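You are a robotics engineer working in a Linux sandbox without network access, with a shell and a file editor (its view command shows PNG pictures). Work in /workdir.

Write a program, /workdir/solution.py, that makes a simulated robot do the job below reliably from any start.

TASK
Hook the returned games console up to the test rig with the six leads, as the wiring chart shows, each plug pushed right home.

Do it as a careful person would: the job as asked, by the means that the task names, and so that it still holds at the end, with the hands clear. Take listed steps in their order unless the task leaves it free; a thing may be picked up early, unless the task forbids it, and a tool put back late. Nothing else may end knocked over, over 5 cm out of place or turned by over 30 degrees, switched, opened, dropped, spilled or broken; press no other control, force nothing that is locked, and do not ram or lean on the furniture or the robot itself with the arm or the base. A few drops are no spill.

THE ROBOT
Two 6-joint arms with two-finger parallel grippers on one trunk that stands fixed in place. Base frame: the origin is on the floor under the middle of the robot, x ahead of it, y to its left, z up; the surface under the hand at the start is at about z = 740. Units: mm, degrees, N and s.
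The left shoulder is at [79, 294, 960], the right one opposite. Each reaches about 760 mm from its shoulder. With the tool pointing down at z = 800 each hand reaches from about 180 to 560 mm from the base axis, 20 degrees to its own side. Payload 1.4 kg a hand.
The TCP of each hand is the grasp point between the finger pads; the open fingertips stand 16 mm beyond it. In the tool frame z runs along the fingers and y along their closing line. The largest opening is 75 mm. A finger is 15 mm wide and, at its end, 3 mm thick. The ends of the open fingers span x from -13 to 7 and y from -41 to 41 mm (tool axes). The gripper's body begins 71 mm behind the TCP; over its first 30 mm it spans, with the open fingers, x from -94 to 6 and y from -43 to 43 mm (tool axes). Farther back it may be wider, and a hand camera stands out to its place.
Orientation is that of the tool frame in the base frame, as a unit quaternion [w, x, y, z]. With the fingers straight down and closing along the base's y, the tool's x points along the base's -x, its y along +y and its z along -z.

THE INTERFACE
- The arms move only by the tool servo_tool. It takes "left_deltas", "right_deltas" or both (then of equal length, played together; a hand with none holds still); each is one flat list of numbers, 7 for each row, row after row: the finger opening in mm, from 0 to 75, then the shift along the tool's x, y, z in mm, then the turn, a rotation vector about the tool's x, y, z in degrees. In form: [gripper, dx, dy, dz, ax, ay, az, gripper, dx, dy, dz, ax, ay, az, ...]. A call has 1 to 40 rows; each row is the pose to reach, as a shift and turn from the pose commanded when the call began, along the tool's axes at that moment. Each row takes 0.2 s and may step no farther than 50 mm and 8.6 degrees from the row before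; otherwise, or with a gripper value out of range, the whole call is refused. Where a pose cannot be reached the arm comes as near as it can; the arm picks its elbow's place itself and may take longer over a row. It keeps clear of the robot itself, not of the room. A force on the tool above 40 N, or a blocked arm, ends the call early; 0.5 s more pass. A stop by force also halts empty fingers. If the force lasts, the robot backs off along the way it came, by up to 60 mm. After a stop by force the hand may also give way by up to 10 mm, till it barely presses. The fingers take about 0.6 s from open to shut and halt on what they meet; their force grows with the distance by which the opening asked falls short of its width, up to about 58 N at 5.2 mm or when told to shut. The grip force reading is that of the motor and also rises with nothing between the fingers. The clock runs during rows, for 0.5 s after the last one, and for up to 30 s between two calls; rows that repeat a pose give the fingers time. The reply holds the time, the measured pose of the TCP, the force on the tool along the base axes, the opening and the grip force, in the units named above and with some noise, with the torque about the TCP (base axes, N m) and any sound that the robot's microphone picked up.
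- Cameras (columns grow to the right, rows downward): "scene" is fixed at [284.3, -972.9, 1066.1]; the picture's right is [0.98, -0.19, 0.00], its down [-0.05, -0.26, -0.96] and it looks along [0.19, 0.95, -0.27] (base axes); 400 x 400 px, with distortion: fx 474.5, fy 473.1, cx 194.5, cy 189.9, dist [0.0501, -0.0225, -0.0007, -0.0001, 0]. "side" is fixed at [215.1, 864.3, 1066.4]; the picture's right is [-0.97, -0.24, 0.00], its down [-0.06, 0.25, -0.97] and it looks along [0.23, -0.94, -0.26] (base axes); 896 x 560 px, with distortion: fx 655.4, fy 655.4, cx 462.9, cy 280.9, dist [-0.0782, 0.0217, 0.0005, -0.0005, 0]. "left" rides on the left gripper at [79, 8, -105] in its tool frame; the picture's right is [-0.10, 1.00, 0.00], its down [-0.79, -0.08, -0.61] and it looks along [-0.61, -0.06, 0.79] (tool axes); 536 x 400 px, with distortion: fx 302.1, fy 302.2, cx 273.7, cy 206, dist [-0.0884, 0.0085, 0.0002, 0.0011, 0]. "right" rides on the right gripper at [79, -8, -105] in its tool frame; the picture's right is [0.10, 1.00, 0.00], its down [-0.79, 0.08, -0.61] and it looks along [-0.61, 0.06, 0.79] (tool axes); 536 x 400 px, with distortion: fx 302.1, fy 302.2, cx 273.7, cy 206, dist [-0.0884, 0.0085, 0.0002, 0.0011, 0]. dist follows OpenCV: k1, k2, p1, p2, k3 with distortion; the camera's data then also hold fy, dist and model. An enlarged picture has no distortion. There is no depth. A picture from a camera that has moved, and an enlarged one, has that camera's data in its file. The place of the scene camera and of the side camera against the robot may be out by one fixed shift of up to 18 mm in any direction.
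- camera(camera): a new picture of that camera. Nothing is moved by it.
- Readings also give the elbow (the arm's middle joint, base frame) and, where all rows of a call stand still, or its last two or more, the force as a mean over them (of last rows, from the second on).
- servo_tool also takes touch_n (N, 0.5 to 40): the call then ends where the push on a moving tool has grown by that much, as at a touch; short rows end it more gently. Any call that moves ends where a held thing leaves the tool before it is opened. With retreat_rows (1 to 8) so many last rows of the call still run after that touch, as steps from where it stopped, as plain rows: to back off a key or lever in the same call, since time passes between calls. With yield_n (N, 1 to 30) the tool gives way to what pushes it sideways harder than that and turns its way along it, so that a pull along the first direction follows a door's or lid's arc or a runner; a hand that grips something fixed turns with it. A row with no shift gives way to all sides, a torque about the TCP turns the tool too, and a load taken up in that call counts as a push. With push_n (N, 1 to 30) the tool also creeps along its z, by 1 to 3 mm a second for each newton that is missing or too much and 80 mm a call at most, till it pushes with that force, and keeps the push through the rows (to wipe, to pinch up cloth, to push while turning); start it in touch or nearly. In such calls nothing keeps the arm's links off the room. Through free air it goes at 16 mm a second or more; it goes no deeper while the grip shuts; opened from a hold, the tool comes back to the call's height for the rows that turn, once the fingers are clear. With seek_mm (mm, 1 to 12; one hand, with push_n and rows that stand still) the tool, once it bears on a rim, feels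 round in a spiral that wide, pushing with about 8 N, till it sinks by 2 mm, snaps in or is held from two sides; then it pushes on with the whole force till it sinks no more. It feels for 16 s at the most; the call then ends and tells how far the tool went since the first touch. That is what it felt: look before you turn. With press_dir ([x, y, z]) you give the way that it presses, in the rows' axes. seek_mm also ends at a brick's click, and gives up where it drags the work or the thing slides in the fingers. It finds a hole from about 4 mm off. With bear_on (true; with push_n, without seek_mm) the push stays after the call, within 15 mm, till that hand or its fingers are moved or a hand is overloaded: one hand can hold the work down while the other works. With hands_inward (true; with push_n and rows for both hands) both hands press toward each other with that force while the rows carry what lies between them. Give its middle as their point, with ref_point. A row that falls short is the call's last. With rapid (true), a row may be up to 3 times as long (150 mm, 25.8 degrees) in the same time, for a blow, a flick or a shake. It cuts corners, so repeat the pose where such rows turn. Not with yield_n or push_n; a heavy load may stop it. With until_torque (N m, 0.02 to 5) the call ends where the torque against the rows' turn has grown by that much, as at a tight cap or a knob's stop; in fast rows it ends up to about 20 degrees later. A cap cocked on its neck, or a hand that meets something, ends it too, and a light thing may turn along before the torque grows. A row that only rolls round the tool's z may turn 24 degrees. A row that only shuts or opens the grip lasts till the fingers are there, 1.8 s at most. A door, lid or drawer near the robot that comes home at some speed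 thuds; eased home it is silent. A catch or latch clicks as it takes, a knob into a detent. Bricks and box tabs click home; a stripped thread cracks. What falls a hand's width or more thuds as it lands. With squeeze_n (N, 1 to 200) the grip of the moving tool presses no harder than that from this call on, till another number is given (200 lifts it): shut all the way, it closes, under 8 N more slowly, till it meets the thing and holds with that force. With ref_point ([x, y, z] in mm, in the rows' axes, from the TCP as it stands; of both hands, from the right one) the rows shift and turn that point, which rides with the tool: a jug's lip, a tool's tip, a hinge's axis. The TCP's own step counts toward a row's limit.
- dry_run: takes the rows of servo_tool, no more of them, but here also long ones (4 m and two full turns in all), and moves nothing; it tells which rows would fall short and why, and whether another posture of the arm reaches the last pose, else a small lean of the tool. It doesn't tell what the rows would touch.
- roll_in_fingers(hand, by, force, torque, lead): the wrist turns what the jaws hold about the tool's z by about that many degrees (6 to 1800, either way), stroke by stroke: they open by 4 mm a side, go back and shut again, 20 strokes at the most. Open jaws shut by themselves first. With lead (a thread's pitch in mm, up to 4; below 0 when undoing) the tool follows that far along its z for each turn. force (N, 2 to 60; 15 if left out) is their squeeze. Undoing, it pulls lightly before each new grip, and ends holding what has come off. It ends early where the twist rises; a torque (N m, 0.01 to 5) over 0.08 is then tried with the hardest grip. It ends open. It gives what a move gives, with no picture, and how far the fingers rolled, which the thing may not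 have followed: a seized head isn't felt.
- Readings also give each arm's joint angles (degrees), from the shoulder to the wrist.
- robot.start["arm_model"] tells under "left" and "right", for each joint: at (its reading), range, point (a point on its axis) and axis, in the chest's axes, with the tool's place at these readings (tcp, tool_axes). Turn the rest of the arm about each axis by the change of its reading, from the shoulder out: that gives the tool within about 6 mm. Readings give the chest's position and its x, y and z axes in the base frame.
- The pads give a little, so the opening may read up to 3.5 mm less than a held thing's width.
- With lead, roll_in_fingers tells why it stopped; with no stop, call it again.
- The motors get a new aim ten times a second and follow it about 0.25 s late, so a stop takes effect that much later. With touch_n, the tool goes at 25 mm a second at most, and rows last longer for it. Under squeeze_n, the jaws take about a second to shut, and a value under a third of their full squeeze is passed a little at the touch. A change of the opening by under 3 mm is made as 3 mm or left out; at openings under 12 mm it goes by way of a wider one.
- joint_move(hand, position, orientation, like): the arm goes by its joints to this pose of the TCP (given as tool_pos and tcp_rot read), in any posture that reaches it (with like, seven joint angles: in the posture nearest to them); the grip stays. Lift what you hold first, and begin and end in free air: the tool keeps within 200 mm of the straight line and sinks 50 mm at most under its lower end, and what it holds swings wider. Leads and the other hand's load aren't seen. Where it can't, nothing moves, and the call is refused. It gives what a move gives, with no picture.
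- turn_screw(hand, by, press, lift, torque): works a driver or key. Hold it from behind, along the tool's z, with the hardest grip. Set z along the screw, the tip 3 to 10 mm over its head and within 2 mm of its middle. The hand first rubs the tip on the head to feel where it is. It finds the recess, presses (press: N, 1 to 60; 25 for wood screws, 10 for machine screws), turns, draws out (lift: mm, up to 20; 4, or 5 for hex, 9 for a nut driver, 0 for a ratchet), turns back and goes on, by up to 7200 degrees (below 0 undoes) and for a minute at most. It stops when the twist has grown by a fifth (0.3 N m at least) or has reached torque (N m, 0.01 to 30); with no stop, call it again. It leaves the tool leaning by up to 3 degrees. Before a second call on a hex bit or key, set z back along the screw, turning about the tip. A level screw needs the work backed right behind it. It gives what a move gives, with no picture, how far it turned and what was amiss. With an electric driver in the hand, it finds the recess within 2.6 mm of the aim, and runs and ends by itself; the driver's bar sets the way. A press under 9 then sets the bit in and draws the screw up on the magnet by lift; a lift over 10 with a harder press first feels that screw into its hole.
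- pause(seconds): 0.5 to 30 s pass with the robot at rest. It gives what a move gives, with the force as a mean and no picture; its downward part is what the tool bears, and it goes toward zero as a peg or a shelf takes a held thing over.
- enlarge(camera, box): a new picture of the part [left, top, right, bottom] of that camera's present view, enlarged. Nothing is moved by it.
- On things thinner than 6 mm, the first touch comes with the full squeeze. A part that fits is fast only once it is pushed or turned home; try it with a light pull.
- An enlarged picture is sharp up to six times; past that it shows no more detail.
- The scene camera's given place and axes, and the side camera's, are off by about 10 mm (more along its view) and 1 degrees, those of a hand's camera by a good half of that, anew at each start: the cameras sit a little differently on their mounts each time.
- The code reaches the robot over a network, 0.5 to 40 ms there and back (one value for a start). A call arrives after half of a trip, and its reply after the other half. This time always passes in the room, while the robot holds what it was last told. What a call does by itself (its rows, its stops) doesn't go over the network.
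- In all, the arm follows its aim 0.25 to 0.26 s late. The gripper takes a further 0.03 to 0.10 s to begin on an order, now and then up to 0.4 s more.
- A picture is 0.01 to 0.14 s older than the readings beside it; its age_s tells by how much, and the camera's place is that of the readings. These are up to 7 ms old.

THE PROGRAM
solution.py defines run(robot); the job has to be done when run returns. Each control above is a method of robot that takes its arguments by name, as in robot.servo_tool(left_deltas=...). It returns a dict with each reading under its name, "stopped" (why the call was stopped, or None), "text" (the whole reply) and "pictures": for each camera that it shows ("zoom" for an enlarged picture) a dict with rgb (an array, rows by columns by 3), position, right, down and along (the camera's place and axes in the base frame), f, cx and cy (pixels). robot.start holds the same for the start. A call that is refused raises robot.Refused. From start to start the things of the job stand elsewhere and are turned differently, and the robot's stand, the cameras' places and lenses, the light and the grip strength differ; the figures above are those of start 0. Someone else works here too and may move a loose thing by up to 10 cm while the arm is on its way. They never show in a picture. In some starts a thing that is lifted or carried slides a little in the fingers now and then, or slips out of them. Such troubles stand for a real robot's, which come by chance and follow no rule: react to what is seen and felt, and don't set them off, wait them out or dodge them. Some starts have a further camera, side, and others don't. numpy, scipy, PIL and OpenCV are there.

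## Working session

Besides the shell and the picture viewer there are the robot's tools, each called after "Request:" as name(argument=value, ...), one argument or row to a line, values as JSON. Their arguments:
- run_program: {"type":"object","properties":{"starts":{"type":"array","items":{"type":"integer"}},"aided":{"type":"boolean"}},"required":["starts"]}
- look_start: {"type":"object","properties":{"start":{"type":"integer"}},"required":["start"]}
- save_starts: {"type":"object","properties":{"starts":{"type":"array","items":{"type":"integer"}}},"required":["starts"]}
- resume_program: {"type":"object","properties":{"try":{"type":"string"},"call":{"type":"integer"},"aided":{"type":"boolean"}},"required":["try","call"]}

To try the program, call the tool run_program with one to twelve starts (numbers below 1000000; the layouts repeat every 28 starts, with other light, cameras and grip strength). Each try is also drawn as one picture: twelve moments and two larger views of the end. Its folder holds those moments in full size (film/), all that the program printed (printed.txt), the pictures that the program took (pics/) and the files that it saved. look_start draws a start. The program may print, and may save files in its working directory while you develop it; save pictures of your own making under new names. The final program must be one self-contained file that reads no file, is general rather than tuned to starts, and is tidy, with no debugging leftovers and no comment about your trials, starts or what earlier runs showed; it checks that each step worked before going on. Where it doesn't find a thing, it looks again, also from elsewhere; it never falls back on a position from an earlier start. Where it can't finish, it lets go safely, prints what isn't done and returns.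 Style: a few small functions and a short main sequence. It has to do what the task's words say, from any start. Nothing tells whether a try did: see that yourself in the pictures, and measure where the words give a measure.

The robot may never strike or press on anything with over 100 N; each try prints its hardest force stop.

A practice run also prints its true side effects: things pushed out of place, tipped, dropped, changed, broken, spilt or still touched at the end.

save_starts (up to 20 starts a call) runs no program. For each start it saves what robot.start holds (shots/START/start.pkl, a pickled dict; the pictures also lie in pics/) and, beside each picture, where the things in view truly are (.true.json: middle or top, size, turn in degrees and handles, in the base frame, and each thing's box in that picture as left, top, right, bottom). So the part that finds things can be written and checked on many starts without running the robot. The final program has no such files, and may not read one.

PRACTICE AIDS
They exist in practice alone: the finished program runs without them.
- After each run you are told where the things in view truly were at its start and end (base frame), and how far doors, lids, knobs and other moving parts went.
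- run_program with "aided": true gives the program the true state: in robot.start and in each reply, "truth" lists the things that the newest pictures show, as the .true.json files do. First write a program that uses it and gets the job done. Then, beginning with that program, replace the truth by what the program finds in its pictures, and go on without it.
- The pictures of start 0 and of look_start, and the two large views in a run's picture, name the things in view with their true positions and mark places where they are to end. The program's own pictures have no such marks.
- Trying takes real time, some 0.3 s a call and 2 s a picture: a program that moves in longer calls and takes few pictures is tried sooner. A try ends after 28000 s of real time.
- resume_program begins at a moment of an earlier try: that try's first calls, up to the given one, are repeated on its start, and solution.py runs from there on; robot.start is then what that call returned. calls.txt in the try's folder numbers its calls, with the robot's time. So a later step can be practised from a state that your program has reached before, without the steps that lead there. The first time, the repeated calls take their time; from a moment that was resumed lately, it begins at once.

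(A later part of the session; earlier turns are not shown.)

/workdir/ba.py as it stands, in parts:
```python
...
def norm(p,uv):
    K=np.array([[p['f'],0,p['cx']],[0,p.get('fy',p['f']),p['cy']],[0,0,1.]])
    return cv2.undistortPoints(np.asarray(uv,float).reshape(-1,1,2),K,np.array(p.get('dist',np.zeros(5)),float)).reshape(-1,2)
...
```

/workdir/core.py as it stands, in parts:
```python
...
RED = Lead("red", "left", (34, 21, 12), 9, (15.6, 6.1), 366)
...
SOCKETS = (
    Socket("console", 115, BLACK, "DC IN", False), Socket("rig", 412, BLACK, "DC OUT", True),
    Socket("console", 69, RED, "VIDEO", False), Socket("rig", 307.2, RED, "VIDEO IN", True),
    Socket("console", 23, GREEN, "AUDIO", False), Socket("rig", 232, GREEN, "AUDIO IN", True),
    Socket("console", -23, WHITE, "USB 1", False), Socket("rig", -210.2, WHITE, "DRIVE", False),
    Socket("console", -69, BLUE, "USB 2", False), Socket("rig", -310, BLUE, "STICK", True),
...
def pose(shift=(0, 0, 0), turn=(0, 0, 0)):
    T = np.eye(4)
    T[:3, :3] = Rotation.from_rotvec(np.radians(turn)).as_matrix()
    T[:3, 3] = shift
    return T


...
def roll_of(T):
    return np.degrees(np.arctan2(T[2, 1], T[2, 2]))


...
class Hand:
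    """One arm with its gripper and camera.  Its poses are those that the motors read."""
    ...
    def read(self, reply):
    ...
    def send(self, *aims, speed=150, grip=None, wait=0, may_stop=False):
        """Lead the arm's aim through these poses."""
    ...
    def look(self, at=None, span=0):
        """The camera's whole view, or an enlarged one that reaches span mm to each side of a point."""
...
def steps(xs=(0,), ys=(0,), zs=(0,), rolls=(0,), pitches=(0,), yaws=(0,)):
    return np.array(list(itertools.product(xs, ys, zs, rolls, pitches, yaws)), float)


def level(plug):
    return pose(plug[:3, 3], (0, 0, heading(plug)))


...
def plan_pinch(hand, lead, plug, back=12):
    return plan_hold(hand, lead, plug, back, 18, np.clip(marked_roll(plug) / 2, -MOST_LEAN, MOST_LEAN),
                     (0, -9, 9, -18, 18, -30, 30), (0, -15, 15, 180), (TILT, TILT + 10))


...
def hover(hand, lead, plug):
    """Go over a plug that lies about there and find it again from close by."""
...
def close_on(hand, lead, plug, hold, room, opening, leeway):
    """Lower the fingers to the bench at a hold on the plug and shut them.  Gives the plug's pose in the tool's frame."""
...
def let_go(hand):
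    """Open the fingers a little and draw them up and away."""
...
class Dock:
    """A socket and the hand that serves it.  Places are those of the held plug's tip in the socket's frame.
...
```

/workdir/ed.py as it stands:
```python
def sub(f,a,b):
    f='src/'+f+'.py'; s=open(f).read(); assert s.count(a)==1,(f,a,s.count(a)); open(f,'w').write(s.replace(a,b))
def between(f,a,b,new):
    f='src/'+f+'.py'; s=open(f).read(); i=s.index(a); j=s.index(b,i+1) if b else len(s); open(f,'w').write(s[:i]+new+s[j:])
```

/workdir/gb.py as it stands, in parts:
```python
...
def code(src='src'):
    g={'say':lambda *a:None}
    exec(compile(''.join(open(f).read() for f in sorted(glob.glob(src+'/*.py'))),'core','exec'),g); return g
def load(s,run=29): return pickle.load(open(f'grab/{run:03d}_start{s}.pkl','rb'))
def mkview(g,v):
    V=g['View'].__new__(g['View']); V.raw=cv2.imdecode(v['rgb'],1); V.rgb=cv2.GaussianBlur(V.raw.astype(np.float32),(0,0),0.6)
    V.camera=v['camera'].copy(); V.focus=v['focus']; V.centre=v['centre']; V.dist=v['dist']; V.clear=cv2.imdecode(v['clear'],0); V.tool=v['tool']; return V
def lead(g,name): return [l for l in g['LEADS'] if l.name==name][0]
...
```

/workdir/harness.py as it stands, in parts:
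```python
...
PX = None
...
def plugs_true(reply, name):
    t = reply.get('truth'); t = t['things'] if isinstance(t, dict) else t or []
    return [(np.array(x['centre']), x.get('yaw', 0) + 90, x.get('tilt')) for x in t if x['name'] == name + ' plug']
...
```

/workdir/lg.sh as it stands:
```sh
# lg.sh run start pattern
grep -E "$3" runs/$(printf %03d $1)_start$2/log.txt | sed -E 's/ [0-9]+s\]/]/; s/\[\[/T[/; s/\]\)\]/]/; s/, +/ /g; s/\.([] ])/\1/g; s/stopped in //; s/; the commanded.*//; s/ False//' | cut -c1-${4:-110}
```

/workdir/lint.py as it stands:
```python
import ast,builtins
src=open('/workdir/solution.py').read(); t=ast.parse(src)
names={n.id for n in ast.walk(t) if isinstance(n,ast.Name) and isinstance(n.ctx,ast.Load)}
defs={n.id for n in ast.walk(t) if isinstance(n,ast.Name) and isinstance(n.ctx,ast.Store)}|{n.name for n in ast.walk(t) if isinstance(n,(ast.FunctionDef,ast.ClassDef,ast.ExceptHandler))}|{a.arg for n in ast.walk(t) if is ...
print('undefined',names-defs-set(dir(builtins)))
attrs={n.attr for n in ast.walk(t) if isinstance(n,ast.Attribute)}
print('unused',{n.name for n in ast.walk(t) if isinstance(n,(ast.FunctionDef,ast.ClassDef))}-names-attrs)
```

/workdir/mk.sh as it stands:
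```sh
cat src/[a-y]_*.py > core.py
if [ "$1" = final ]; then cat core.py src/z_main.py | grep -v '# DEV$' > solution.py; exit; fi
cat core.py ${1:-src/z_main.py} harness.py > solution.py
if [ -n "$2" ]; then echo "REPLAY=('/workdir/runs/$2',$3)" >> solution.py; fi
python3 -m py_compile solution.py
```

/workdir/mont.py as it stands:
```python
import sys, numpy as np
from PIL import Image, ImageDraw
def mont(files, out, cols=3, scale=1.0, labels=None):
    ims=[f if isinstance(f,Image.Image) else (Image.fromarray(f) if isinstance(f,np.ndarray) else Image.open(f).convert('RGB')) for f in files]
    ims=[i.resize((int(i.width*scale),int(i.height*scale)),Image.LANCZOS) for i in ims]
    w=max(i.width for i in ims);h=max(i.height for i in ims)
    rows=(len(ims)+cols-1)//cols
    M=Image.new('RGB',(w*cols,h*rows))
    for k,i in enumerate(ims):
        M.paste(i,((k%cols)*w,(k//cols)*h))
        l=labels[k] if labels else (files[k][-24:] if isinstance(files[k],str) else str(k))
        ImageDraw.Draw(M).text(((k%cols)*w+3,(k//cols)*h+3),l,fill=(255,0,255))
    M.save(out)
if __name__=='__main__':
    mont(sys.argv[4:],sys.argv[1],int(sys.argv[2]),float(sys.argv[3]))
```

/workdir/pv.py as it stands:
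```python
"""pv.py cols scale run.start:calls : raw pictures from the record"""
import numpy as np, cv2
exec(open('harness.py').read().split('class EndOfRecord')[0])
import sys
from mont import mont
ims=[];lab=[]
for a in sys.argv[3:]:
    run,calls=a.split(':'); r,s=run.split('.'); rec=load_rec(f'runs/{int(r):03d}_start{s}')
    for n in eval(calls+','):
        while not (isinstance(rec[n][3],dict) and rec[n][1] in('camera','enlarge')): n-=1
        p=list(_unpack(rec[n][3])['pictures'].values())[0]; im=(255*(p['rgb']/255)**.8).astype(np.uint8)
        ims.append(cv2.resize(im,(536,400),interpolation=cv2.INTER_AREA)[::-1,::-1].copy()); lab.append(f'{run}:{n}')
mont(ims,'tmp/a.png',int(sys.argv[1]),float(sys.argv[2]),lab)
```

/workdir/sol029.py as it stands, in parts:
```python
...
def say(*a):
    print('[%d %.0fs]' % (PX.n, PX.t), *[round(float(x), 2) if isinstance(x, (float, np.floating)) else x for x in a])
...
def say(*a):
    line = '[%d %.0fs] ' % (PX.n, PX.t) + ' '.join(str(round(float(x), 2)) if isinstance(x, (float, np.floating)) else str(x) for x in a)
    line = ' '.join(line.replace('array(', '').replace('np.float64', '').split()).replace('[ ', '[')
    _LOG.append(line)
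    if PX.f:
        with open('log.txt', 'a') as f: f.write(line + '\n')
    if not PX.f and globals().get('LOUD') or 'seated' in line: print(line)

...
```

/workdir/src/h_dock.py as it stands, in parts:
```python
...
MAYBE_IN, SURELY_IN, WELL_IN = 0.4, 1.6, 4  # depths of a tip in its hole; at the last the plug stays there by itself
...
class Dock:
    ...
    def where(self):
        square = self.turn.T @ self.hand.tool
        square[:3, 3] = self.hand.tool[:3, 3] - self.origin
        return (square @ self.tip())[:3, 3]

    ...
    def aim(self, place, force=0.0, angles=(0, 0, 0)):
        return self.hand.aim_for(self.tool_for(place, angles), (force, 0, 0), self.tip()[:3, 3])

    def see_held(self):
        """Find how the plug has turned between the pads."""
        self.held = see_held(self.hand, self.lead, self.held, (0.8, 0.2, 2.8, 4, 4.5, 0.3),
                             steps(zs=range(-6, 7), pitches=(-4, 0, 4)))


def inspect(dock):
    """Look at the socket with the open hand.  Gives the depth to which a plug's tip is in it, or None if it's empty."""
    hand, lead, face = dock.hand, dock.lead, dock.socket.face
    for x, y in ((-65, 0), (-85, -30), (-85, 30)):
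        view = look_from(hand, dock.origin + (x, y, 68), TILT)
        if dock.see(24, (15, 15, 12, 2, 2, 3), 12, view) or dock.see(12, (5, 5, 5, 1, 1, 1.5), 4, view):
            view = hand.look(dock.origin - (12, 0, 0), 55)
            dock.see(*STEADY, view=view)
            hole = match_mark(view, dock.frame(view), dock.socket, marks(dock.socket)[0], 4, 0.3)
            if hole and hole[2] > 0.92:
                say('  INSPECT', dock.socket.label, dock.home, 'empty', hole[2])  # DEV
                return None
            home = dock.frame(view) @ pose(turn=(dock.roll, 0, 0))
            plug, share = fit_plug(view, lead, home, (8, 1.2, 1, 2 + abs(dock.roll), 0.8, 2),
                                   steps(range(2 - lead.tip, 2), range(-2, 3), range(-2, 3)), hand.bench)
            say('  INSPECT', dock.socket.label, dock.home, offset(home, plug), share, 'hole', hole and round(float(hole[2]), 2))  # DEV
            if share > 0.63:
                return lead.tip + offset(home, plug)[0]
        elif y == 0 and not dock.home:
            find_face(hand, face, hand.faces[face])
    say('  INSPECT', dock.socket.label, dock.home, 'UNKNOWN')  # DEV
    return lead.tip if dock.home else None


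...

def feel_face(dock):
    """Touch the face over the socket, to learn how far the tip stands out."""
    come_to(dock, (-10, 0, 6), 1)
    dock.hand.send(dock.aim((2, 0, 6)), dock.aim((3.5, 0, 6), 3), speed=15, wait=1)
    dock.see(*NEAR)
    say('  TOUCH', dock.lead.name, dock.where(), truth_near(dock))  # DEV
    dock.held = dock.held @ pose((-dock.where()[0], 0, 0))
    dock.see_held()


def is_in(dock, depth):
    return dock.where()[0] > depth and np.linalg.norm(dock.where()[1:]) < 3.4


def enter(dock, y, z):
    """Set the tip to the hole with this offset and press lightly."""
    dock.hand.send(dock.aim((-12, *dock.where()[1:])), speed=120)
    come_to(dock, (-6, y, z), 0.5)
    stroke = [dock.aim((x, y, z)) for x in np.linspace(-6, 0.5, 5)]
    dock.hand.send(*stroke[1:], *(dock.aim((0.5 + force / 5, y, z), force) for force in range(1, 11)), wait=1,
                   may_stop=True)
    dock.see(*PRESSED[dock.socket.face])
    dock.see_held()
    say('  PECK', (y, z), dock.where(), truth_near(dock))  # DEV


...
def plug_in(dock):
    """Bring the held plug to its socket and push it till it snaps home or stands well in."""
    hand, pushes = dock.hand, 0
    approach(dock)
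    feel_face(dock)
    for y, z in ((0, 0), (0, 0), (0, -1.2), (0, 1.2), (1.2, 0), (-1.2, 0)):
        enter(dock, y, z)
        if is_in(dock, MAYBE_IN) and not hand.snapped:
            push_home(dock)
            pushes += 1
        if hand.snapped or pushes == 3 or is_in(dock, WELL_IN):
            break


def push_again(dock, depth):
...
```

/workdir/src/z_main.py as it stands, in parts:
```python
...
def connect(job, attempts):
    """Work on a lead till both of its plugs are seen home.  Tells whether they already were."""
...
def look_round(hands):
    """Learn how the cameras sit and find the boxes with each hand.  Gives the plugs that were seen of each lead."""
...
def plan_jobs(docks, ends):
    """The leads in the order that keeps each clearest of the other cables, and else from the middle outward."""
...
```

View /workdir/tmp/a.png

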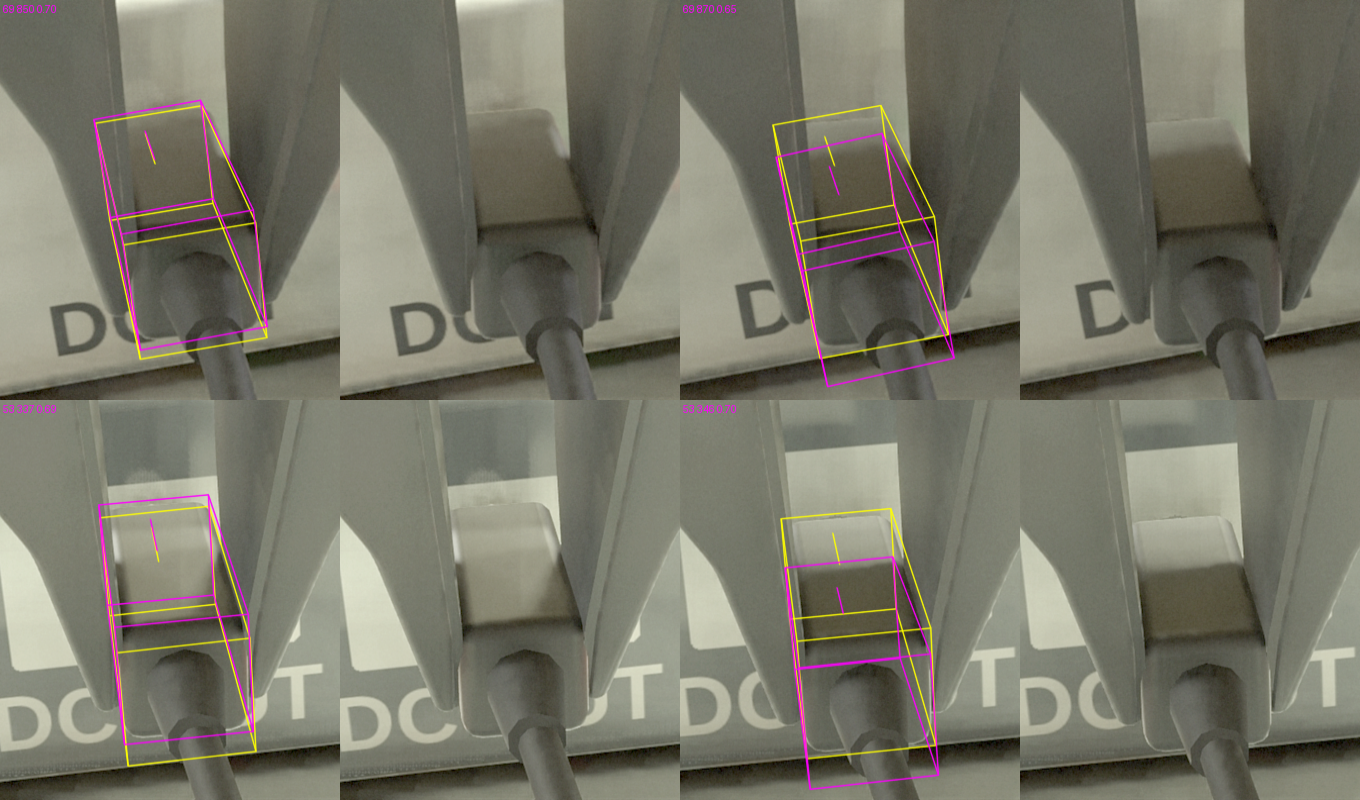

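```bash
cd /workdir && cat > t53.py <<'EOF'
from gb import *
import collections
g=code('src'); O=collections.defaultdict(list)
for s in (67,77,37,53,58,59,69,63,66,71,73,78):
    prev=None
    for e in load(s):
        if e['kind']!='see_held': continue
        tool=e['view']['tool']; tr=[t for t in e['truth'] if np.linalg.norm(t[0]-tool[:3,3])<50]
        rel=(tr[0][2] or 0)-90-np.degrees(np.arcsin(-tool[2,2]))*0+np.degrees(np.arctan2(tool[0,2],-tool[2,2]))*-1 if tr else None
        d=g['offset'](e['prior'],e['res'][0])
        if e['spread'][0]<2 and prev is not None and rel is not None: O[e['lead']].append((s,e['n'],d[2],d[4],rel-prev,e['res'][1]))
        prev=rel
for k,v in O.items():
    v=np.array(v); big=v[(abs(v[:,2])>2.2)|(abs(v[:,4])>4.5)]
    print(k,len(v),'corr',np.corrcoef(v[:,2],v[:,4])[0,1].round(2),' '.join('%d:%d(z%.1f p%.0f|%.0f)'%tuple(r[:5]) for r in big))
EOF
python3 t53.py
```

```text
red 100 corr 0.24 69:733(z2.9 p3|-0) 66:449(z6.4 p-9|-0) 78:721(z-5.6 p5|0) 78:743(z-8.4 p2|-1)
black 92 corr -0.14 67:299(z-3.8 p-2|-0) 67:338(z-2.7 p-3|0) 67:364(z-3.9 p-0|0) 67:408(z3.9 p-8|-1) 67:419(z2.3 p2|0) 67:432(z-2.5 p3|0) 77:237(z3.9 p-3|-0) 37:440(z3.8 p-4|-1) 53:346(z-6.4 p6|-0) 53:361(z-8.3 p6|0) 53:364(z-2.7 p5|0) 53:369(z-5.2 p-6|-0) 58:265(z3.4 p-4|-1) 69:793(z-2.5 p-4|-0) 69:802(z2.6 p1|-1) 69:870(z-3.8 p2|-2) 69:922(z-7.7 p2|-0) 66:641(z5.5 p-1|-1) 78:1005(z2.9 p4|-0)
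green 55 corr -0.04 73:865(z4.2 p-6|-1)
blue 64 corr 0.73 66:904(z2.4 p-1|1) 78:336(z2.2 p1|-0)
white 93 corr 0.78 
```

```bash
cd /workdir && cat >> t53.py <<'EOF'
print()
for k,v in O.items():
    v=np.array(v); big=v[abs(v[:,4])>2.5]
    print(k,' '.join('%d:%d(z%.1f p%.0f|%.0f)'%tuple(r[:5]) for r in big))
EOF
sed -i "s/(s,e\['n'\],d\[2\],d\[4\],rel-prev,e\['res'\]\[1\])/(s,e['n'],d[2],d[4],rel-prev,e['res'][1])/" t53.py; python3 t53.py | tail -5; python3 - <<'EOF'
import re,glob,numpy as np,collections
num=lambda s:[float(x) for x in re.findall(r'-?\d+\.?\d*(?:e-?\d+)?',s)]
O=collections.defaultdict(list)
for d in sorted(glob.glob('/workdir/runs/02[89]_start*')):
    L=[l.split('] ',1)[1] for l in open(d+'/log.txt')]
    for i,t in enumerate(L):
        if t.startswith('== '): lab=t.split('[')[0][3:].strip()
        if t.startswith('TOUCH') and L[i+1].startswith('held'):
            h=num(L[i+1]); O[lab].append((num(t)[0],h[2],h[4],h[6]))
for k,v in sorted(O.items()): v=np.array(v); print(k,len(v),'touch x',np.percentile(v[:,0],[10,50,90]).round(1),'dz',np.percentile(v[:,1],[0,10,50,90,100]).round(1),'pitch',np.percentile(v[:,2],[10,50,90]).round(1),'share',np.median(v[:,3]))
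EOF
```

```text
red 58:104(z-1.0 p1|-3) 73:119(z-0.8 p2|-3)
black 
green 
blue 77:696(z-1.5 p2|-3) 77:708(z1.1 p-2|3) 53:614(z-1.2 p2|-3) 53:677(z-1.3 p2|-3) 53:695(z1.5 p-3|3) 69:1149(z-0.9 p2|-3) 66:788(z-2.0 p1|-3) 71:481(z-1.8 p2|-4)
white 37:708(z-1.8 p-0|-4) 37:729(z1.1 p2|3) 37:789(z-1.2 p3|-3) 53:747(z-1.3 p-5|-3) 53:823(z1.5 p-2|3) 53:944(z-1.3 p-2|-3) 53:1062(z-1.1 p-1|-4) 53:1110(z1.4 p-3|3) 58:447(z-1.7 p3|-3) 59:163(z-1.3 p-3|-3) 73:462(z-1.7 p2|-3)
black DC IN 24 touch x [1.6 2.4 5. ] dz [0.3 0.5 1.1 3.5 5.5] pitch [-2.8  0.4  2. ] share 0.76
black DC OUT 29 touch x [1.3 2.6 3.9] dz [-3.8 -1.2  0.9  3.   4.1] pitch [-4.   0.9  2. ] share 0.69
blue STICK 22 touch x [-1.4  0.2  3.1] dz [-1.3 -0.7  0.   1.3  2.4] pitch [-0.7  0.1  1.4] share 0.86
blue USB 2 23 touch x [-2.2 -0.9  0.7] dz [-2.2 -1.8 -0.5  0.3  1.5] pitch [-0.7 -0.1  1.8] share 0.88
green AUDIO 23 touch x [-2.  -0.6  0.9] dz [-1.7 -0.8 -0.2  0.4  0.7] pitch [-1.5 -1.   0.1] share 0.67
green AUDIO IN 23 touch x [-2.6 -0.3  2.4] dz [-6.5 -0.7 -0.2  1.3  5.2] pitch [-1.6 -0.4  0.5] share 0.66
red VIDEO 31 touch x [-0.8  0.9  7. ] dz [-5.6 -1.2  0.2  1.4  2.9] pitch [-1.   0.3  2. ] share 0.81
red VIDEO IN 23 touch x [-0.3  0.8  3.3] dz [-1.  -0.5  0.2  1.5  2. ] pitch [-0.2  0.2  1.4] share 0.77
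white DRIVE 26 touch x [-1.6 -0.3  0.8] dz [-2.2 -1.5 -0.4  0.2  0.4] pitch [-3.2 -0.6  1.1] share 0.785
white USB 1 23 touch x [-2.5 -1.2  1.7] dz [-2.3 -1.3 -0.5  0.7  3. ] pitch [-5.1 -1.1  0.7] share 0.77
yellow NET 21 touch x [-1.   0.5  2.2] dz [-0.6 -0.1  0.2  1.5  5.8] pitch [-1.1  0.1  0.8] share 0.76
yellow NET IN 22 touch x [0.1 0.5 2.3] dz [-1.7 -0.2  0.2  1.   1.1] pitch [-0.4  0.4  1.1] share 0.78
```

```bash
cd /workdir && cat > t54.py <<'EOF'
from gb import *
import collections,re
g=code('src'); O=collections.defaultdict(list)
for s in map(int,sys.argv[1:]):
    touch={int(l[1:].split()[0])+1 for l in open(f'runs/029_start{s}/log.txt') if 'TOUCH' in l}
    for e in load(s):
        if e['kind']!='see_held' or e['spread'][0]>2 or e['n'] in touch: continue
        d=g['offset'](e['prior'],e['res'][0])
        if abs(d[2])<1.2: continue
        P,sh=g['fit_plug'](mkview(g,e['view']),lead(g,e['lead']),e['prior'],(0.8,0.2,1.0,4,3,0.3),g['steps'](zs=range(-2,3),pitches=(-3,0,3)),e['bench'])
        n=g['offset'](e['prior'],P); O[e['lead']].append('%.1f>%.1f'%(d[2],n[2]))
for k,v in O.items(): print(k,' '.join(v))
EOF
python3 t54.py 67 77 37 53 58 59 69 63 66 71 73 78
```

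```text
black -1.5>-0.1 -2.7>-0.8 1.4>0.7 -3.9>-0.5 2.3>0.1 -2.5>-1.6 -6.4>0.2 -8.3>-0.7 -2.7>-0.3 -5.2>0.1 -1.8>-1.6 2.6>2.1 -3.8>-0.2 -1.5>-1.3 -1.5>-1.3 -7.7>-1.2
white -1.8>-1.7 -1.2>-1.1 1.5>1.3 -1.3>-1.1 1.4>1.0
blue 1.5>1.4
red 1.3>1.2 1.2>1.1 1.2>1.0 6.4>0.8 -8.4>-0.4
```

```bash
cd /workdir && python3 - <<'EOF'
from ed import *
between('h_dock','    def see_held(self):','def inspect','''    def see_held(self, reach):
        """Find how the plug has turned between the pads, with its front within reach of where it was."""
        self.held = see_held(self.hand, self.lead, self.held, (0.8, 0.2, reach / 2.1, 4, 2.2 + 0.4 * reach, 0.3),
                             steps(zs=range(-reach, reach + 1), pitches=(-4, 0, 4)))

    def back_off(self):
        self.hand.send(self.aim((-12, *self.where()[1:])), speed=120)


''')
sub('h_dock','''    dock.held = dock.held @ pose((-dock.where()[0], 0, 0))
    dock.see_held()
''','''    dock.held = dock.held @ pose((-dock.where()[0], 0, 0))
    dock.see_held(6)
    dock.back_off()
''')
sub('h_dock','''    dock.hand.send(dock.aim((-12, *dock.where()[1:])), speed=120)
    come_to''','''    come_to''')
sub('h_dock','''    dock.see_held()
    say('  PECK''','''    dock.see_held(2)
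    say('  PECK''')
sub('h_dock','''        dock.see_held()
''','''        dock.see_held(2)
''')
sub('h_dock','''    feel_face(dock)
    for y, z in ((0, 0), (0, 0), (0, -1.2), (0, 1.2), (1.2, 0), (-1.2, 0)):
        enter''','''    for y, z in ((0, 0), (0, 0), (0, -1.2), (0, 1.2), (1.2, 0), (-1.2, 0)):
        if y == z == 0:
            feel_face(dock)
        enter''')
sub('h_dock','''or is_in(dock, WELL_IN):
            break
''','''or is_in(dock, WELL_IN):
            break
        dock.back_off()
''')
EOF
sh mk.sh && python3 lint.py; sed -n '/^def plug_in/,/^def push_again/p' src/h_dock.py
```

```text
undefined set()
unused {'__enter__', '__exit__', '__init__', '__getattr__', 'live'}
def plug_in(dock):
    """Bring the held plug to its socket and push it till it snaps home or stands well in."""
    hand, pushes = dock.hand, 0
    approach(dock)
    for y, z in ((0, 0), (0, 0), (0, -1.2), (0, 1.2), (1.2, 0), (-1.2, 0)):
        if y == z == 0:
            feel_face(dock)
        enter(dock, y, z)
        if is_in(dock, MAYBE_IN) and not hand.snapped:
            push_home(dock)
            pushes += 1
        if hand.snapped or pushes == 3 or is_in(dock, WELL_IN):
            break
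        dock.back_off()


def push_again(dock, depth):
```

```bash
cd /workdir && cat > mkt.sh <<'EOF'
# mkt.sh run_dir 'labels not home'
cat src/[a-y]_*.py > core.py
cat core.py src/z_main.py > solution.py
cat >> solution.py <<PY

def run(robot):
    hands = {side: Hand(robot, side) for side in ("left", "right")}
    docks = [Dock(hands[socket.lead.hand], socket) for socket in SOCKETS]
    ends = look_round(hands)
    assert robot.live
    for hand in hands.values():
        hand.read(robot.r.start); hand.aim, hand.aim_known = hand.tool, False
    todo = "$2".split(",")
    for dock in docks: dock.home = dock.socket.label not in todo
    for job in plan_jobs(docks, ends):
        if not all(dock.home for dock in job.docks): connect(job, range(5))
    say('seated', sum(dock.home for dock in docks))
PY
cat harness.py >> solution.py
echo "REPLAY=('/workdir/runs/$1',50)" >> solution.py
python3 -m py_compile solution.py
EOF
sh mkt.sh 029_start67 'VIDEO IN'; sed -n '49,53p;1283,1290p' runs/029_start67/calls.txt | cut -c1-100;  sed -n '1398,1404p;1464,1470p' runs/029_start69/calls.txt | cut -c1-100
```

```text
49 53.2 s camera
50 57.5 s servo_tool
51 60.9 s servo_tool
52 60.9 s camera
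53 61.0 s enlarge
1283 1776.2 s servo_tool
1284 1776.3 s camera
1285 1777.5 s enlarge
1286 1779.7 s servo_tool
1287 1779.7 s camera
1288 1780.3 s enlarge
1289 1782.8 s servo_tool
1290 1782.8 s camera
1398 2075.0 s servo_tool
1399 2076.3 s servo_tool
1400 2077.7 s servo_tool
1401 2077.7 s camera
1402 2078.4 s enlarge
1403 2080.1 s servo_tool
1404 2080.1 s camera
1464 2143.8 s servo_tool
1465 2147.2 s servo_tool
1466 2147.2 s camera
1467 2147.9 s enlarge
1468 2149.5 s servo_tool
1469 2149.6 s camera
1470 2150.2 s enlarge
```

Request:
resume_program(
  try="029_start67",
  call=1283,
  aided=true,
)

```text
start 67: the program ran to its end; ended at 2050 s after 203 calls; force stops 3, the hardest at 40 N; side effects: none; picture: runs/030_start67/film.png
truly, at the start (base frame, mm): black lead middle [504.0, 122.0, 742.0]; black plug middle [509.0, 331.0, 746.0], turned -1.0 degrees; black plug middle [500.0, -87.0, 746.0], turned 179.0 degrees; red lead middle [486.0, 299.0, 742.0]; red plug middle [484.0, 507.0, 746.0], turned 1.0 degrees; red plug middle [488.0, 92.0, 746.0], turned -179.0 degrees; green lead middle [387.0, 219.0, 743.0]; green plug middle [381.0, 387.0, 746.0], turned 2.0 degrees; green plug middle [392.0, 51.0, 746.0], turned -178.0 degrees; white lead middle [335.0, -178.0, 742.0]; white plug middle [331.0, -15.0, 745.0], turned 1.0 degrees; white plug middle [338.0, -341.0, 745.0], turned -179.0 degrees; blue lead middle [397.0, -226.0, 742.0]; blue plug middle [456.0, -27.0, 745.0], turned -13.0 degrees; blue plug middle [341.0, -427.0, 745.0], turned 164.0 degrees; yellow lead middle [429.0, -271.0, 744.0]
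truly, at the end (base frame, mm): black lead middle [436.0, 279.0, 754.0]; black plug middle [518.0, 417.0, 773.0], turned -89.0 degrees; black plug middle [520.0, 140.0, 773.0], turned -91.0 degrees; red lead middle [411.0, 226.0, 756.0]; red plug middle [442.0, 293.0, 752.0], turned -48.0 degrees; red plug middle [519.0, 93.0, 774.0], turned -90.0 degrees; green lead middle [445.0, 145.0, 762.0]; green plug middle [523.0, 237.0, 774.0], turned -90.0 degrees; green plug middle [524.0, 47.0, 774.0], turned -90.0 degrees; white lead middle [448.0, -103.0, 765.0]; white plug middle [520.0, 0.0, 774.0], turned -88.0 degrees; white plug middle [518.0, -205.0, 774.0], turned -89.0 degrees; blue lead middle [429.0, -175.0, 755.0]; blue plug middle [519.0, -47.0, 773.0], turned -85.0 degrees; blue plug middle [519.0, -305.0, 774.0], turned -90.0 degrees; yellow lead middle [451.0, -249.0, 756.0]
[253 2050s] seated 11
```

```bash
cd /workdir && cat > lv.sh <<'EOF'
# lv.sh run start from to [exclude] [width]
awk -F'[][ ]' -v a=$3 -v b=$4 '$2>=a && $2<=b' runs/$(printf %03d $1)_start$2/log.txt | grep -vE "${5:-line |face | at |shove}" | sed -E 's/ [0-9]+s\]/]/; s/\[\[/T[/; s/\]\)\]/]/; s/, +/ /g; s/\.([] ])/\1/g; s/stopped in //; s/; the commanded.*//' | cut -c1-${6:-105}
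EOF
sh lv.sh 30 67 51 180 'line |face | at |shove|INSPECT|tail|try ' | head -70
```

```text
[72] red [(1.33 401 309 50) (0.9 368 270 -130) (0.57 375 211 -24) (0.4 300 311 165)]
[72] hold -4 (0 0 25) 114.08
[75] rolled 0.6 [-12.9 3.1 13.7 -67.5 -1.7 0.2] 0.88
[75] plug [407.5 315.6 756.2] 58.47 -67 [-23.8 4.1 10.2 -67.3 -6 6.8] 0.88
[75] hold 12 (-32 0 25) 137.33
[77] plug [404.3 317.4 763.1] 57.76 -67 [0 -4.9 6 -0.1 0.8 0 ] 0.97
[77] == red VIDEO IN [404.3 317.4] 57.76
[77] plan VIDEO IN 25 0
[77] CROWDED there is no room for the fingers
[77] hold -4 (0 0 25) 108.38
[81] rolled 0.52 [-16.2 1.3 11.5 -67.3 0.4 -0.8] 0.97
[81] plug [409 313.9 755 ] 58.55 -67 [-17.6 1.4 9 -67.2 -5.1 7.5] 0.97
[81] hold 12 (-32 0 25) 135.77
[83] rolled 0.64 [-8.2 3.5 6.6 -67.6 1.1 -3.5] 0.97
[83] plug [404.5 317.2 763 ] 57.75 -67 [0.5 -5.3 8.3 -0.3 0.4 -1.1] 0.97
[83] hold 12 (-32 0 25) 140.82
[83] PULL red [389.5 293.5] [414.5 293.5] 99.0 99.0 35.56 -39.7
[85] plug [402.5 315.8 761.8] 57.96 -67 [-2.3 1.5 0.4 -0.1 -0.2 0.2] 1.0
[86] down -7 -0.62 -0.23 room 140.82
[87] down 5 -3.66 -3.03 room 140.82
[88] down 9 -8.37 -3.43 room 140.82
[89] width -15.2
[89] flat -67 1.0 34.93
[115] red [(2.03 399 300 -85) (0.54 342 264 130) (0.35 315 323 160) (0.14 522 77 160)]
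[115] hold -4 (0 0 25) 99.69
[118] rolled 0.58 [-16.4 -2.4 10.5 68.9 1.7 0.7] 0.93
[118] plug [400 307.1 752.4] -99.57 68 [-17.5 -2 6.4 68.8 -4.9 -9 ] 0.93
[118] FAILED find_plug what lies there isn't the plug
[118] hold 12 (0 180 25) 131.98
[121] rolled 0.36 [-12.6 -2.6 -13 -73 -2.6 -3.9] 0.39
[121] plug [367.8 230.1 743.8] 131.45 -1 [-20 6 -2.2 -1.3 -2 1.4] 0.36
[121] FAILED find_plug no plug is seen there
[121] hold 12 (0 180 25) 148.58
[124] rolled 0.38 [2.1 -0.1 -5.7 -52.3 -1 0.5] 0.4
[124] plug [334.8 294.2 746.9] 167.44 0 [-7.8 9.2 0.9 0.8 -0.5 7.4] 0.38
[124] FAILED find_plug no plug is seen there
[124] hold 12 (-9 180 35) -49.86
[127] rolled 0.32 [-1.9 -2.9 8.5 68.8 -0 -1.4] 0.5
[127] plug [551.2 68.9 744.3] -30.33 0 [-2.7 0.6 -1.7 -0.5 1.7 -5.3] 0.32
[127] FAILED find_plug no plug is seen there
[127] FAILED connect no loose plug is to be seen
[148] red [(1.65 409 336 75) (0.57 351 263 125) (0.55 391 217 -35)]
[148] hold -4 (0 0 25) 97.46
[151] rolled 0.5 [-21.6 2.6 14.7 -70.8 -0.4 -1.7] 0.91
[151] plug [410.2 336.6 753.4] 79.88 -70 [-18.3 2 7.4 -70.7 -4.1 3.5] 0.91
[151] hold 12 (-32 0 25) 121.16
[153] rolled 0.76 [-7.8 3.6 5.9 -70.4 2.4 -2.6] 0.99
[153] plug [406.8 336.2 762.4] 79.11 -70 [-0.7 -7.4 6.1 0.4 1.3 1.4] 0.99
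[153] == red VIDEO IN [406.8 336.2] 79.11
[153] plan VIDEO IN 25 0
[153] CROWDED there is no room for the fingers
[154] hold -4 (0 0 25) 98.81
[157] rolled 0.6 [-22.3 2 18.8 -70.5 -0.2 -1.7] 0.92
[157] plug [411.1 335 753.2] 79.5 -70 [-13.5 -0.7 7.2 -70.4 -3.7 3.3] 0.92
[157] hold 12 (-32 0 25) 120.64
[159] plug [407.1 335.9 762.3] 79.15 -70 [0.3 -7.2 6.8 0.1 0.8 1.2] 0.99
[159] hold 32 (-32 0 25) 128.66
[159] PULL red [401.8 308.4] [426.8 308.4] 99.0 99.0 44.77 -32.87
[163] plug [404.2 332 760.8] 79.02 -70 [-4.4 2.1 1.6 0.3 0.2 0.1] 0.99
[164] down -7 0.97 -1.64 room 128.66
[165] down 5 0.4 -3.44 room 128.66
[166] down 9 0.7 -4.04 room 128.66
[167] width -21.0
[167] flat -70 0.8 23.88
```

```bash
cd /workdir && sh lv.sh 30 67 168 260 'line |face | at |shove|INSPECT|tail|try |hold|rolled' | head -24; sed -i 's/ims.append(cv2.resize(im,(536,400),interpolation=cv2.INTER_AREA)/ims.append(cv2.resize(im,(536,400),interpolation=cv2.INTER_AREA)/' pv.py; python3 pv.py 4 0.7 30.67:85,117,118,151,163,196,200,240
```

```text
[191] red [(2.08 414 337 70) (0.69 384 284 -114) (0.42 338 251 135) (0.37 388 223 -35)]
[194] plug [412.7 336 756.2] 79.05 -67 [-20.4 4.5 10.2 -67.2 -9.5 5.2] 0.95
[196] plug [409.5 335.4 764.6] 78.46 -67 [-0.6 -6.6 6 0 0.9 0.7] 0.99
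[196] == red VIDEO IN [409.5 335.4] 78.46
[196] plan VIDEO IN 25 0
[196] CROWDED there is no room for the fingers
[200] plug [413 334.2 755 ] 78.81 -67 [-15.4 1.2 9 -66.8 -9.1 5.1] 0.97
[202] plug [409.5 335.1 765 ] 78.26 -67 [1 -7.7 7.3 -0.2 0.9 0.8] 0.99
[202] PULL red [403.8 307.7] [428.8 307.7] 99.0 99.0 40.6 -33.76
[205] plug [407.6 332.4 763.4] 78.42 -67 [-3.1 1.9 0.6 -0.2 -0.3 -0.2] 1.01
[206] down -7 0.17 -1.08 room 122.97
[207] down 5 -2.23 -4.18 room 122.97
[208] down 9 -2.85 -5.48 room 122.97
[209] width -14.9
[209] flat -67 0.8 21.47
[233] red [(1.83 436 317 50) (0.37 357 269 125) (0.22 520 77 160)]
[236] plug [438.1 324.3 755.6] 62.88 -69 [-22.7 6.3 9.6 -69.1 -8.9 10.5] 0.99
[238] plug [435.5 324.5 762.7] 62.28 -69 [-0.9 -5.8 4.8 0.3 0.8 0.5] 1.0
[238] == red VIDEO IN [435.5 324.5] 62.28
[238] plan VIDEO IN 25 0
[238] CROWDED there is no room for the fingers
[242] plug [439.8 322.2 754.2] 62.83 -69 [-17 1.8 8.2 -69.3 -5.7 6.2] 0.98
[244] plug [435.6 324.4 762.3] 62.28 -69 [0.1 -5.9 7.3 0.2 0.6 0.1] 0.99
[244] PULL red [422.5 299.6] [444.2 312.1] 99.0 99.0 30.13 -48.47
```

View /workdir/tmp/a.png

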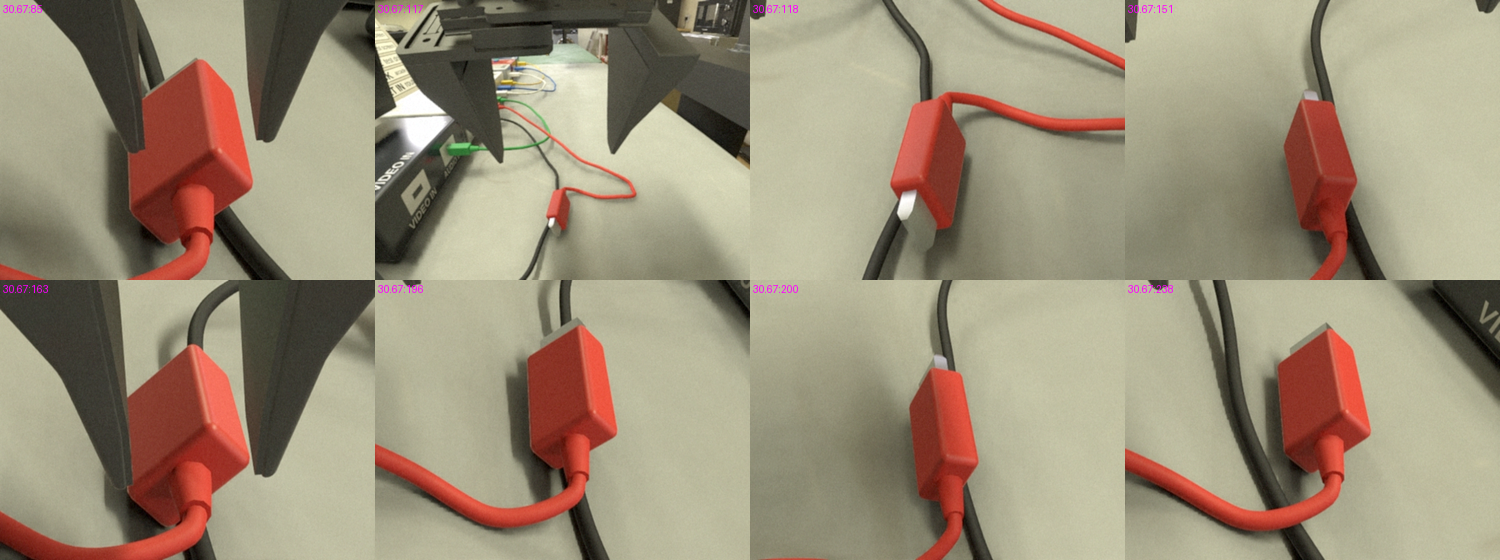

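```bash
cd /workdir && cat > mkx.sh <<'EOF'
# mkx.sh run_dir body.py
cat src/[a-y]_*.py > core.py
cat core.py src/z_main.py > solution.py
cat >> solution.py <<PY

def run(robot):
    hands = {side: Hand(robot, side) for side in ("left", "right")}
    docks = [Dock(hands[socket.lead.hand], socket) for socket in SOCKETS]
    ends = look_round(hands)
    assert robot.live
    for hand in hands.values():
        hand.read(robot.r.start); hand.aim, hand.aim_known = hand.tool, False
    experiment(hands, docks)

PY
cat $2 harness.py >> solution.py
echo "REPLAY=('/workdir/runs/$1',50)" >> solution.py
python3 -m py_compile solution.py
EOF
cat > x1.py <<'EOF'
def experiment(hands, docks):
    hand, lead = hands['left'], RED
    plug = pose((401, 309, 746), (0, 0, 52))
    for over, lift in ((67, 16), (140, 70), (140, 70)):
        plug = hover(hand, lead, plug)
        say('ROLL', roll_of(plug))
        hold, room = plan_pinch(hand, lead, plug, 9)
        close_on(hand, lead, plug, hold, room, 18, 20)
        rel = np.linalg.solve(level(plug), hand.aim); P = level(plug); s = -np.sign(roll_of(plug))
        hand.look(); say('PIC closed')
        hand.send(pose((0, 0, lift)) @ hand.aim, pose((0, 0, lift)) @ P @ pose(turn=(s * over, 0, 0)) @ rel, speed=100, may_stop=True)
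        hand.look(); say('PIC rolled', plugs_true(PX.last, 'red'))
        hand.send(pose((0, 0, lift)) @ P @ pose(turn=(s * 64, 0, 0)) @ rel, pose((0, 0, 4)) @ P @ pose(turn=(s * 64, 0, 0)) @ rel, speed=100, may_stop=True)
        hand.look(); say('PIC down', plugs_true(PX.last, 'red'))
        hand.send(hand.aim, grip=30, wait=2)
        hand.look(); say('PIC open', plugs_true(PX.last, 'red'))
        let_go(hand)
    plug = hover(hand, lead, plug)
    say('ROLL', roll_of(plug))
EOF
sh mkx.sh 029_start67 x1.py
```

```text
(no output)
```

Request:
resume_program(
  try="029_start67",
  call=1283,
  aided=true,
)

```text
start 67: the program ran to its end; ended at 1886 s after 70 calls; force stops 0; side effects: none; picture: runs/031_start67/film.png
truly, at the start (base frame, mm): black lead middle [504.0, 122.0, 742.0]; black plug middle [509.0, 331.0, 746.0], turned -1.0 degrees; black plug middle [500.0, -87.0, 746.0], turned 179.0 degrees; red lead middle [486.0, 299.0, 742.0]; red plug middle [484.0, 507.0, 746.0], turned 1.0 degrees; red plug middle [488.0, 92.0, 746.0], turned -179.0 degrees; green lead middle [387.0, 219.0, 743.0]; green plug middle [381.0, 387.0, 746.0], turned 2.0 degrees; green plug middle [392.0, 51.0, 746.0], turned -178.0 degrees; white lead middle [335.0, -178.0, 742.0]; white plug middle [331.0, -15.0, 745.0], turned 1.0 degrees; white plug middle [338.0, -341.0, 745.0], turned -179.0 degrees; blue lead middle [397.0, -226.0, 742.0]; blue plug middle [456.0, -27.0, 745.0], turned -13.0 degrees; blue plug middle [341.0, -427.0, 745.0], turned 164.0 degrees; yellow lead middle [429.0, -271.0, 744.0]
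truly, at the end (base frame, mm): black lead middle [436.0, 280.0, 754.0]; black plug middle [518.0, 417.0, 773.0], turned -89.0 degrees; black plug middle [520.0, 140.0, 773.0], turned -91.0 degrees; red lead middle [393.0, 217.0, 756.0]; red plug middle [409.0, 307.0, 755.0], turned -37.0 degrees; red plug middle [519.0, 93.0, 774.0], turned -90.0 degrees; green lead middle [445.0, 145.0, 763.0]; green plug middle [523.0, 237.0, 774.0], turned -90.0 degrees; green plug middle [524.0, 47.0, 774.0], turned -90.0 degrees; white lead middle [448.0, -103.0, 765.0]; white plug middle [520.0, 0.0, 774.0], turned -88.0 degrees; white plug middle [518.0, -205.0, 774.0], turned -89.0 degrees; blue lead middle [429.0, -175.0, 755.0]; blue plug middle [519.0, -47.0, 773.0], turned -85.0 degrees; blue plug middle [519.0, -305.0, 774.0], turned -90.0 degrees; yellow lead middle [451.0, -249.0, 756.0]
```

```bash
cd /workdir && sh lg.sh 31 67 'ROLL|PIC|width|STOP|FAIL' 50 | tr '\n' ' '; python3 pv.py 4 0.62 31.67:$(grep PIC runs/031_start67/log.txt | head -8 | sed -E 's/\[([0-9]+).*/\1/' | paste -sd,)
```

```text
[56] ROLL -67.59 [62] width -21.0 [63] PIC closed [65] PIC rolled [([400 306 752]) 76.0 90) ([519 93 [67] PIC down [([400 306 752]) 76.0 90) ([519 93 7 [69] PIC open [([407 304 752]) 71.0 93) ([519 93 7 [78] ROLL -68.8 [84] width -15.0 [85] PIC closed [86] STOP None ['left hand out of reach approached [87] PIC rolled [([405 313 827]) 77.0 93) ([519 93 [89] PIC down [([399 313 772]) 77.0 93) ([519 93 7 [91] PIC open [([398 304 752]) 70.0 90) ([519 93 7 [92] STOP None ['left hand out of reach approached [93] STOP None ['left hand out of reach approached [99] ROLL -69.12 [105] width -21.0 [106] PIC closed [107] STOP None ['left hand out of reach approache [108] PIC rolled [([409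 307 755]) 53.0 100) ([519  [110] PIC down [([409 307 755]) 53.0 100) ([519 93 [112] PIC open [([409 307 755]) 53.0 100) ([519 93 [113] STOP None ['left hand out of reach approache [114] STOP None ['left hand out of reach approache [120] ROLL -57.88 
```

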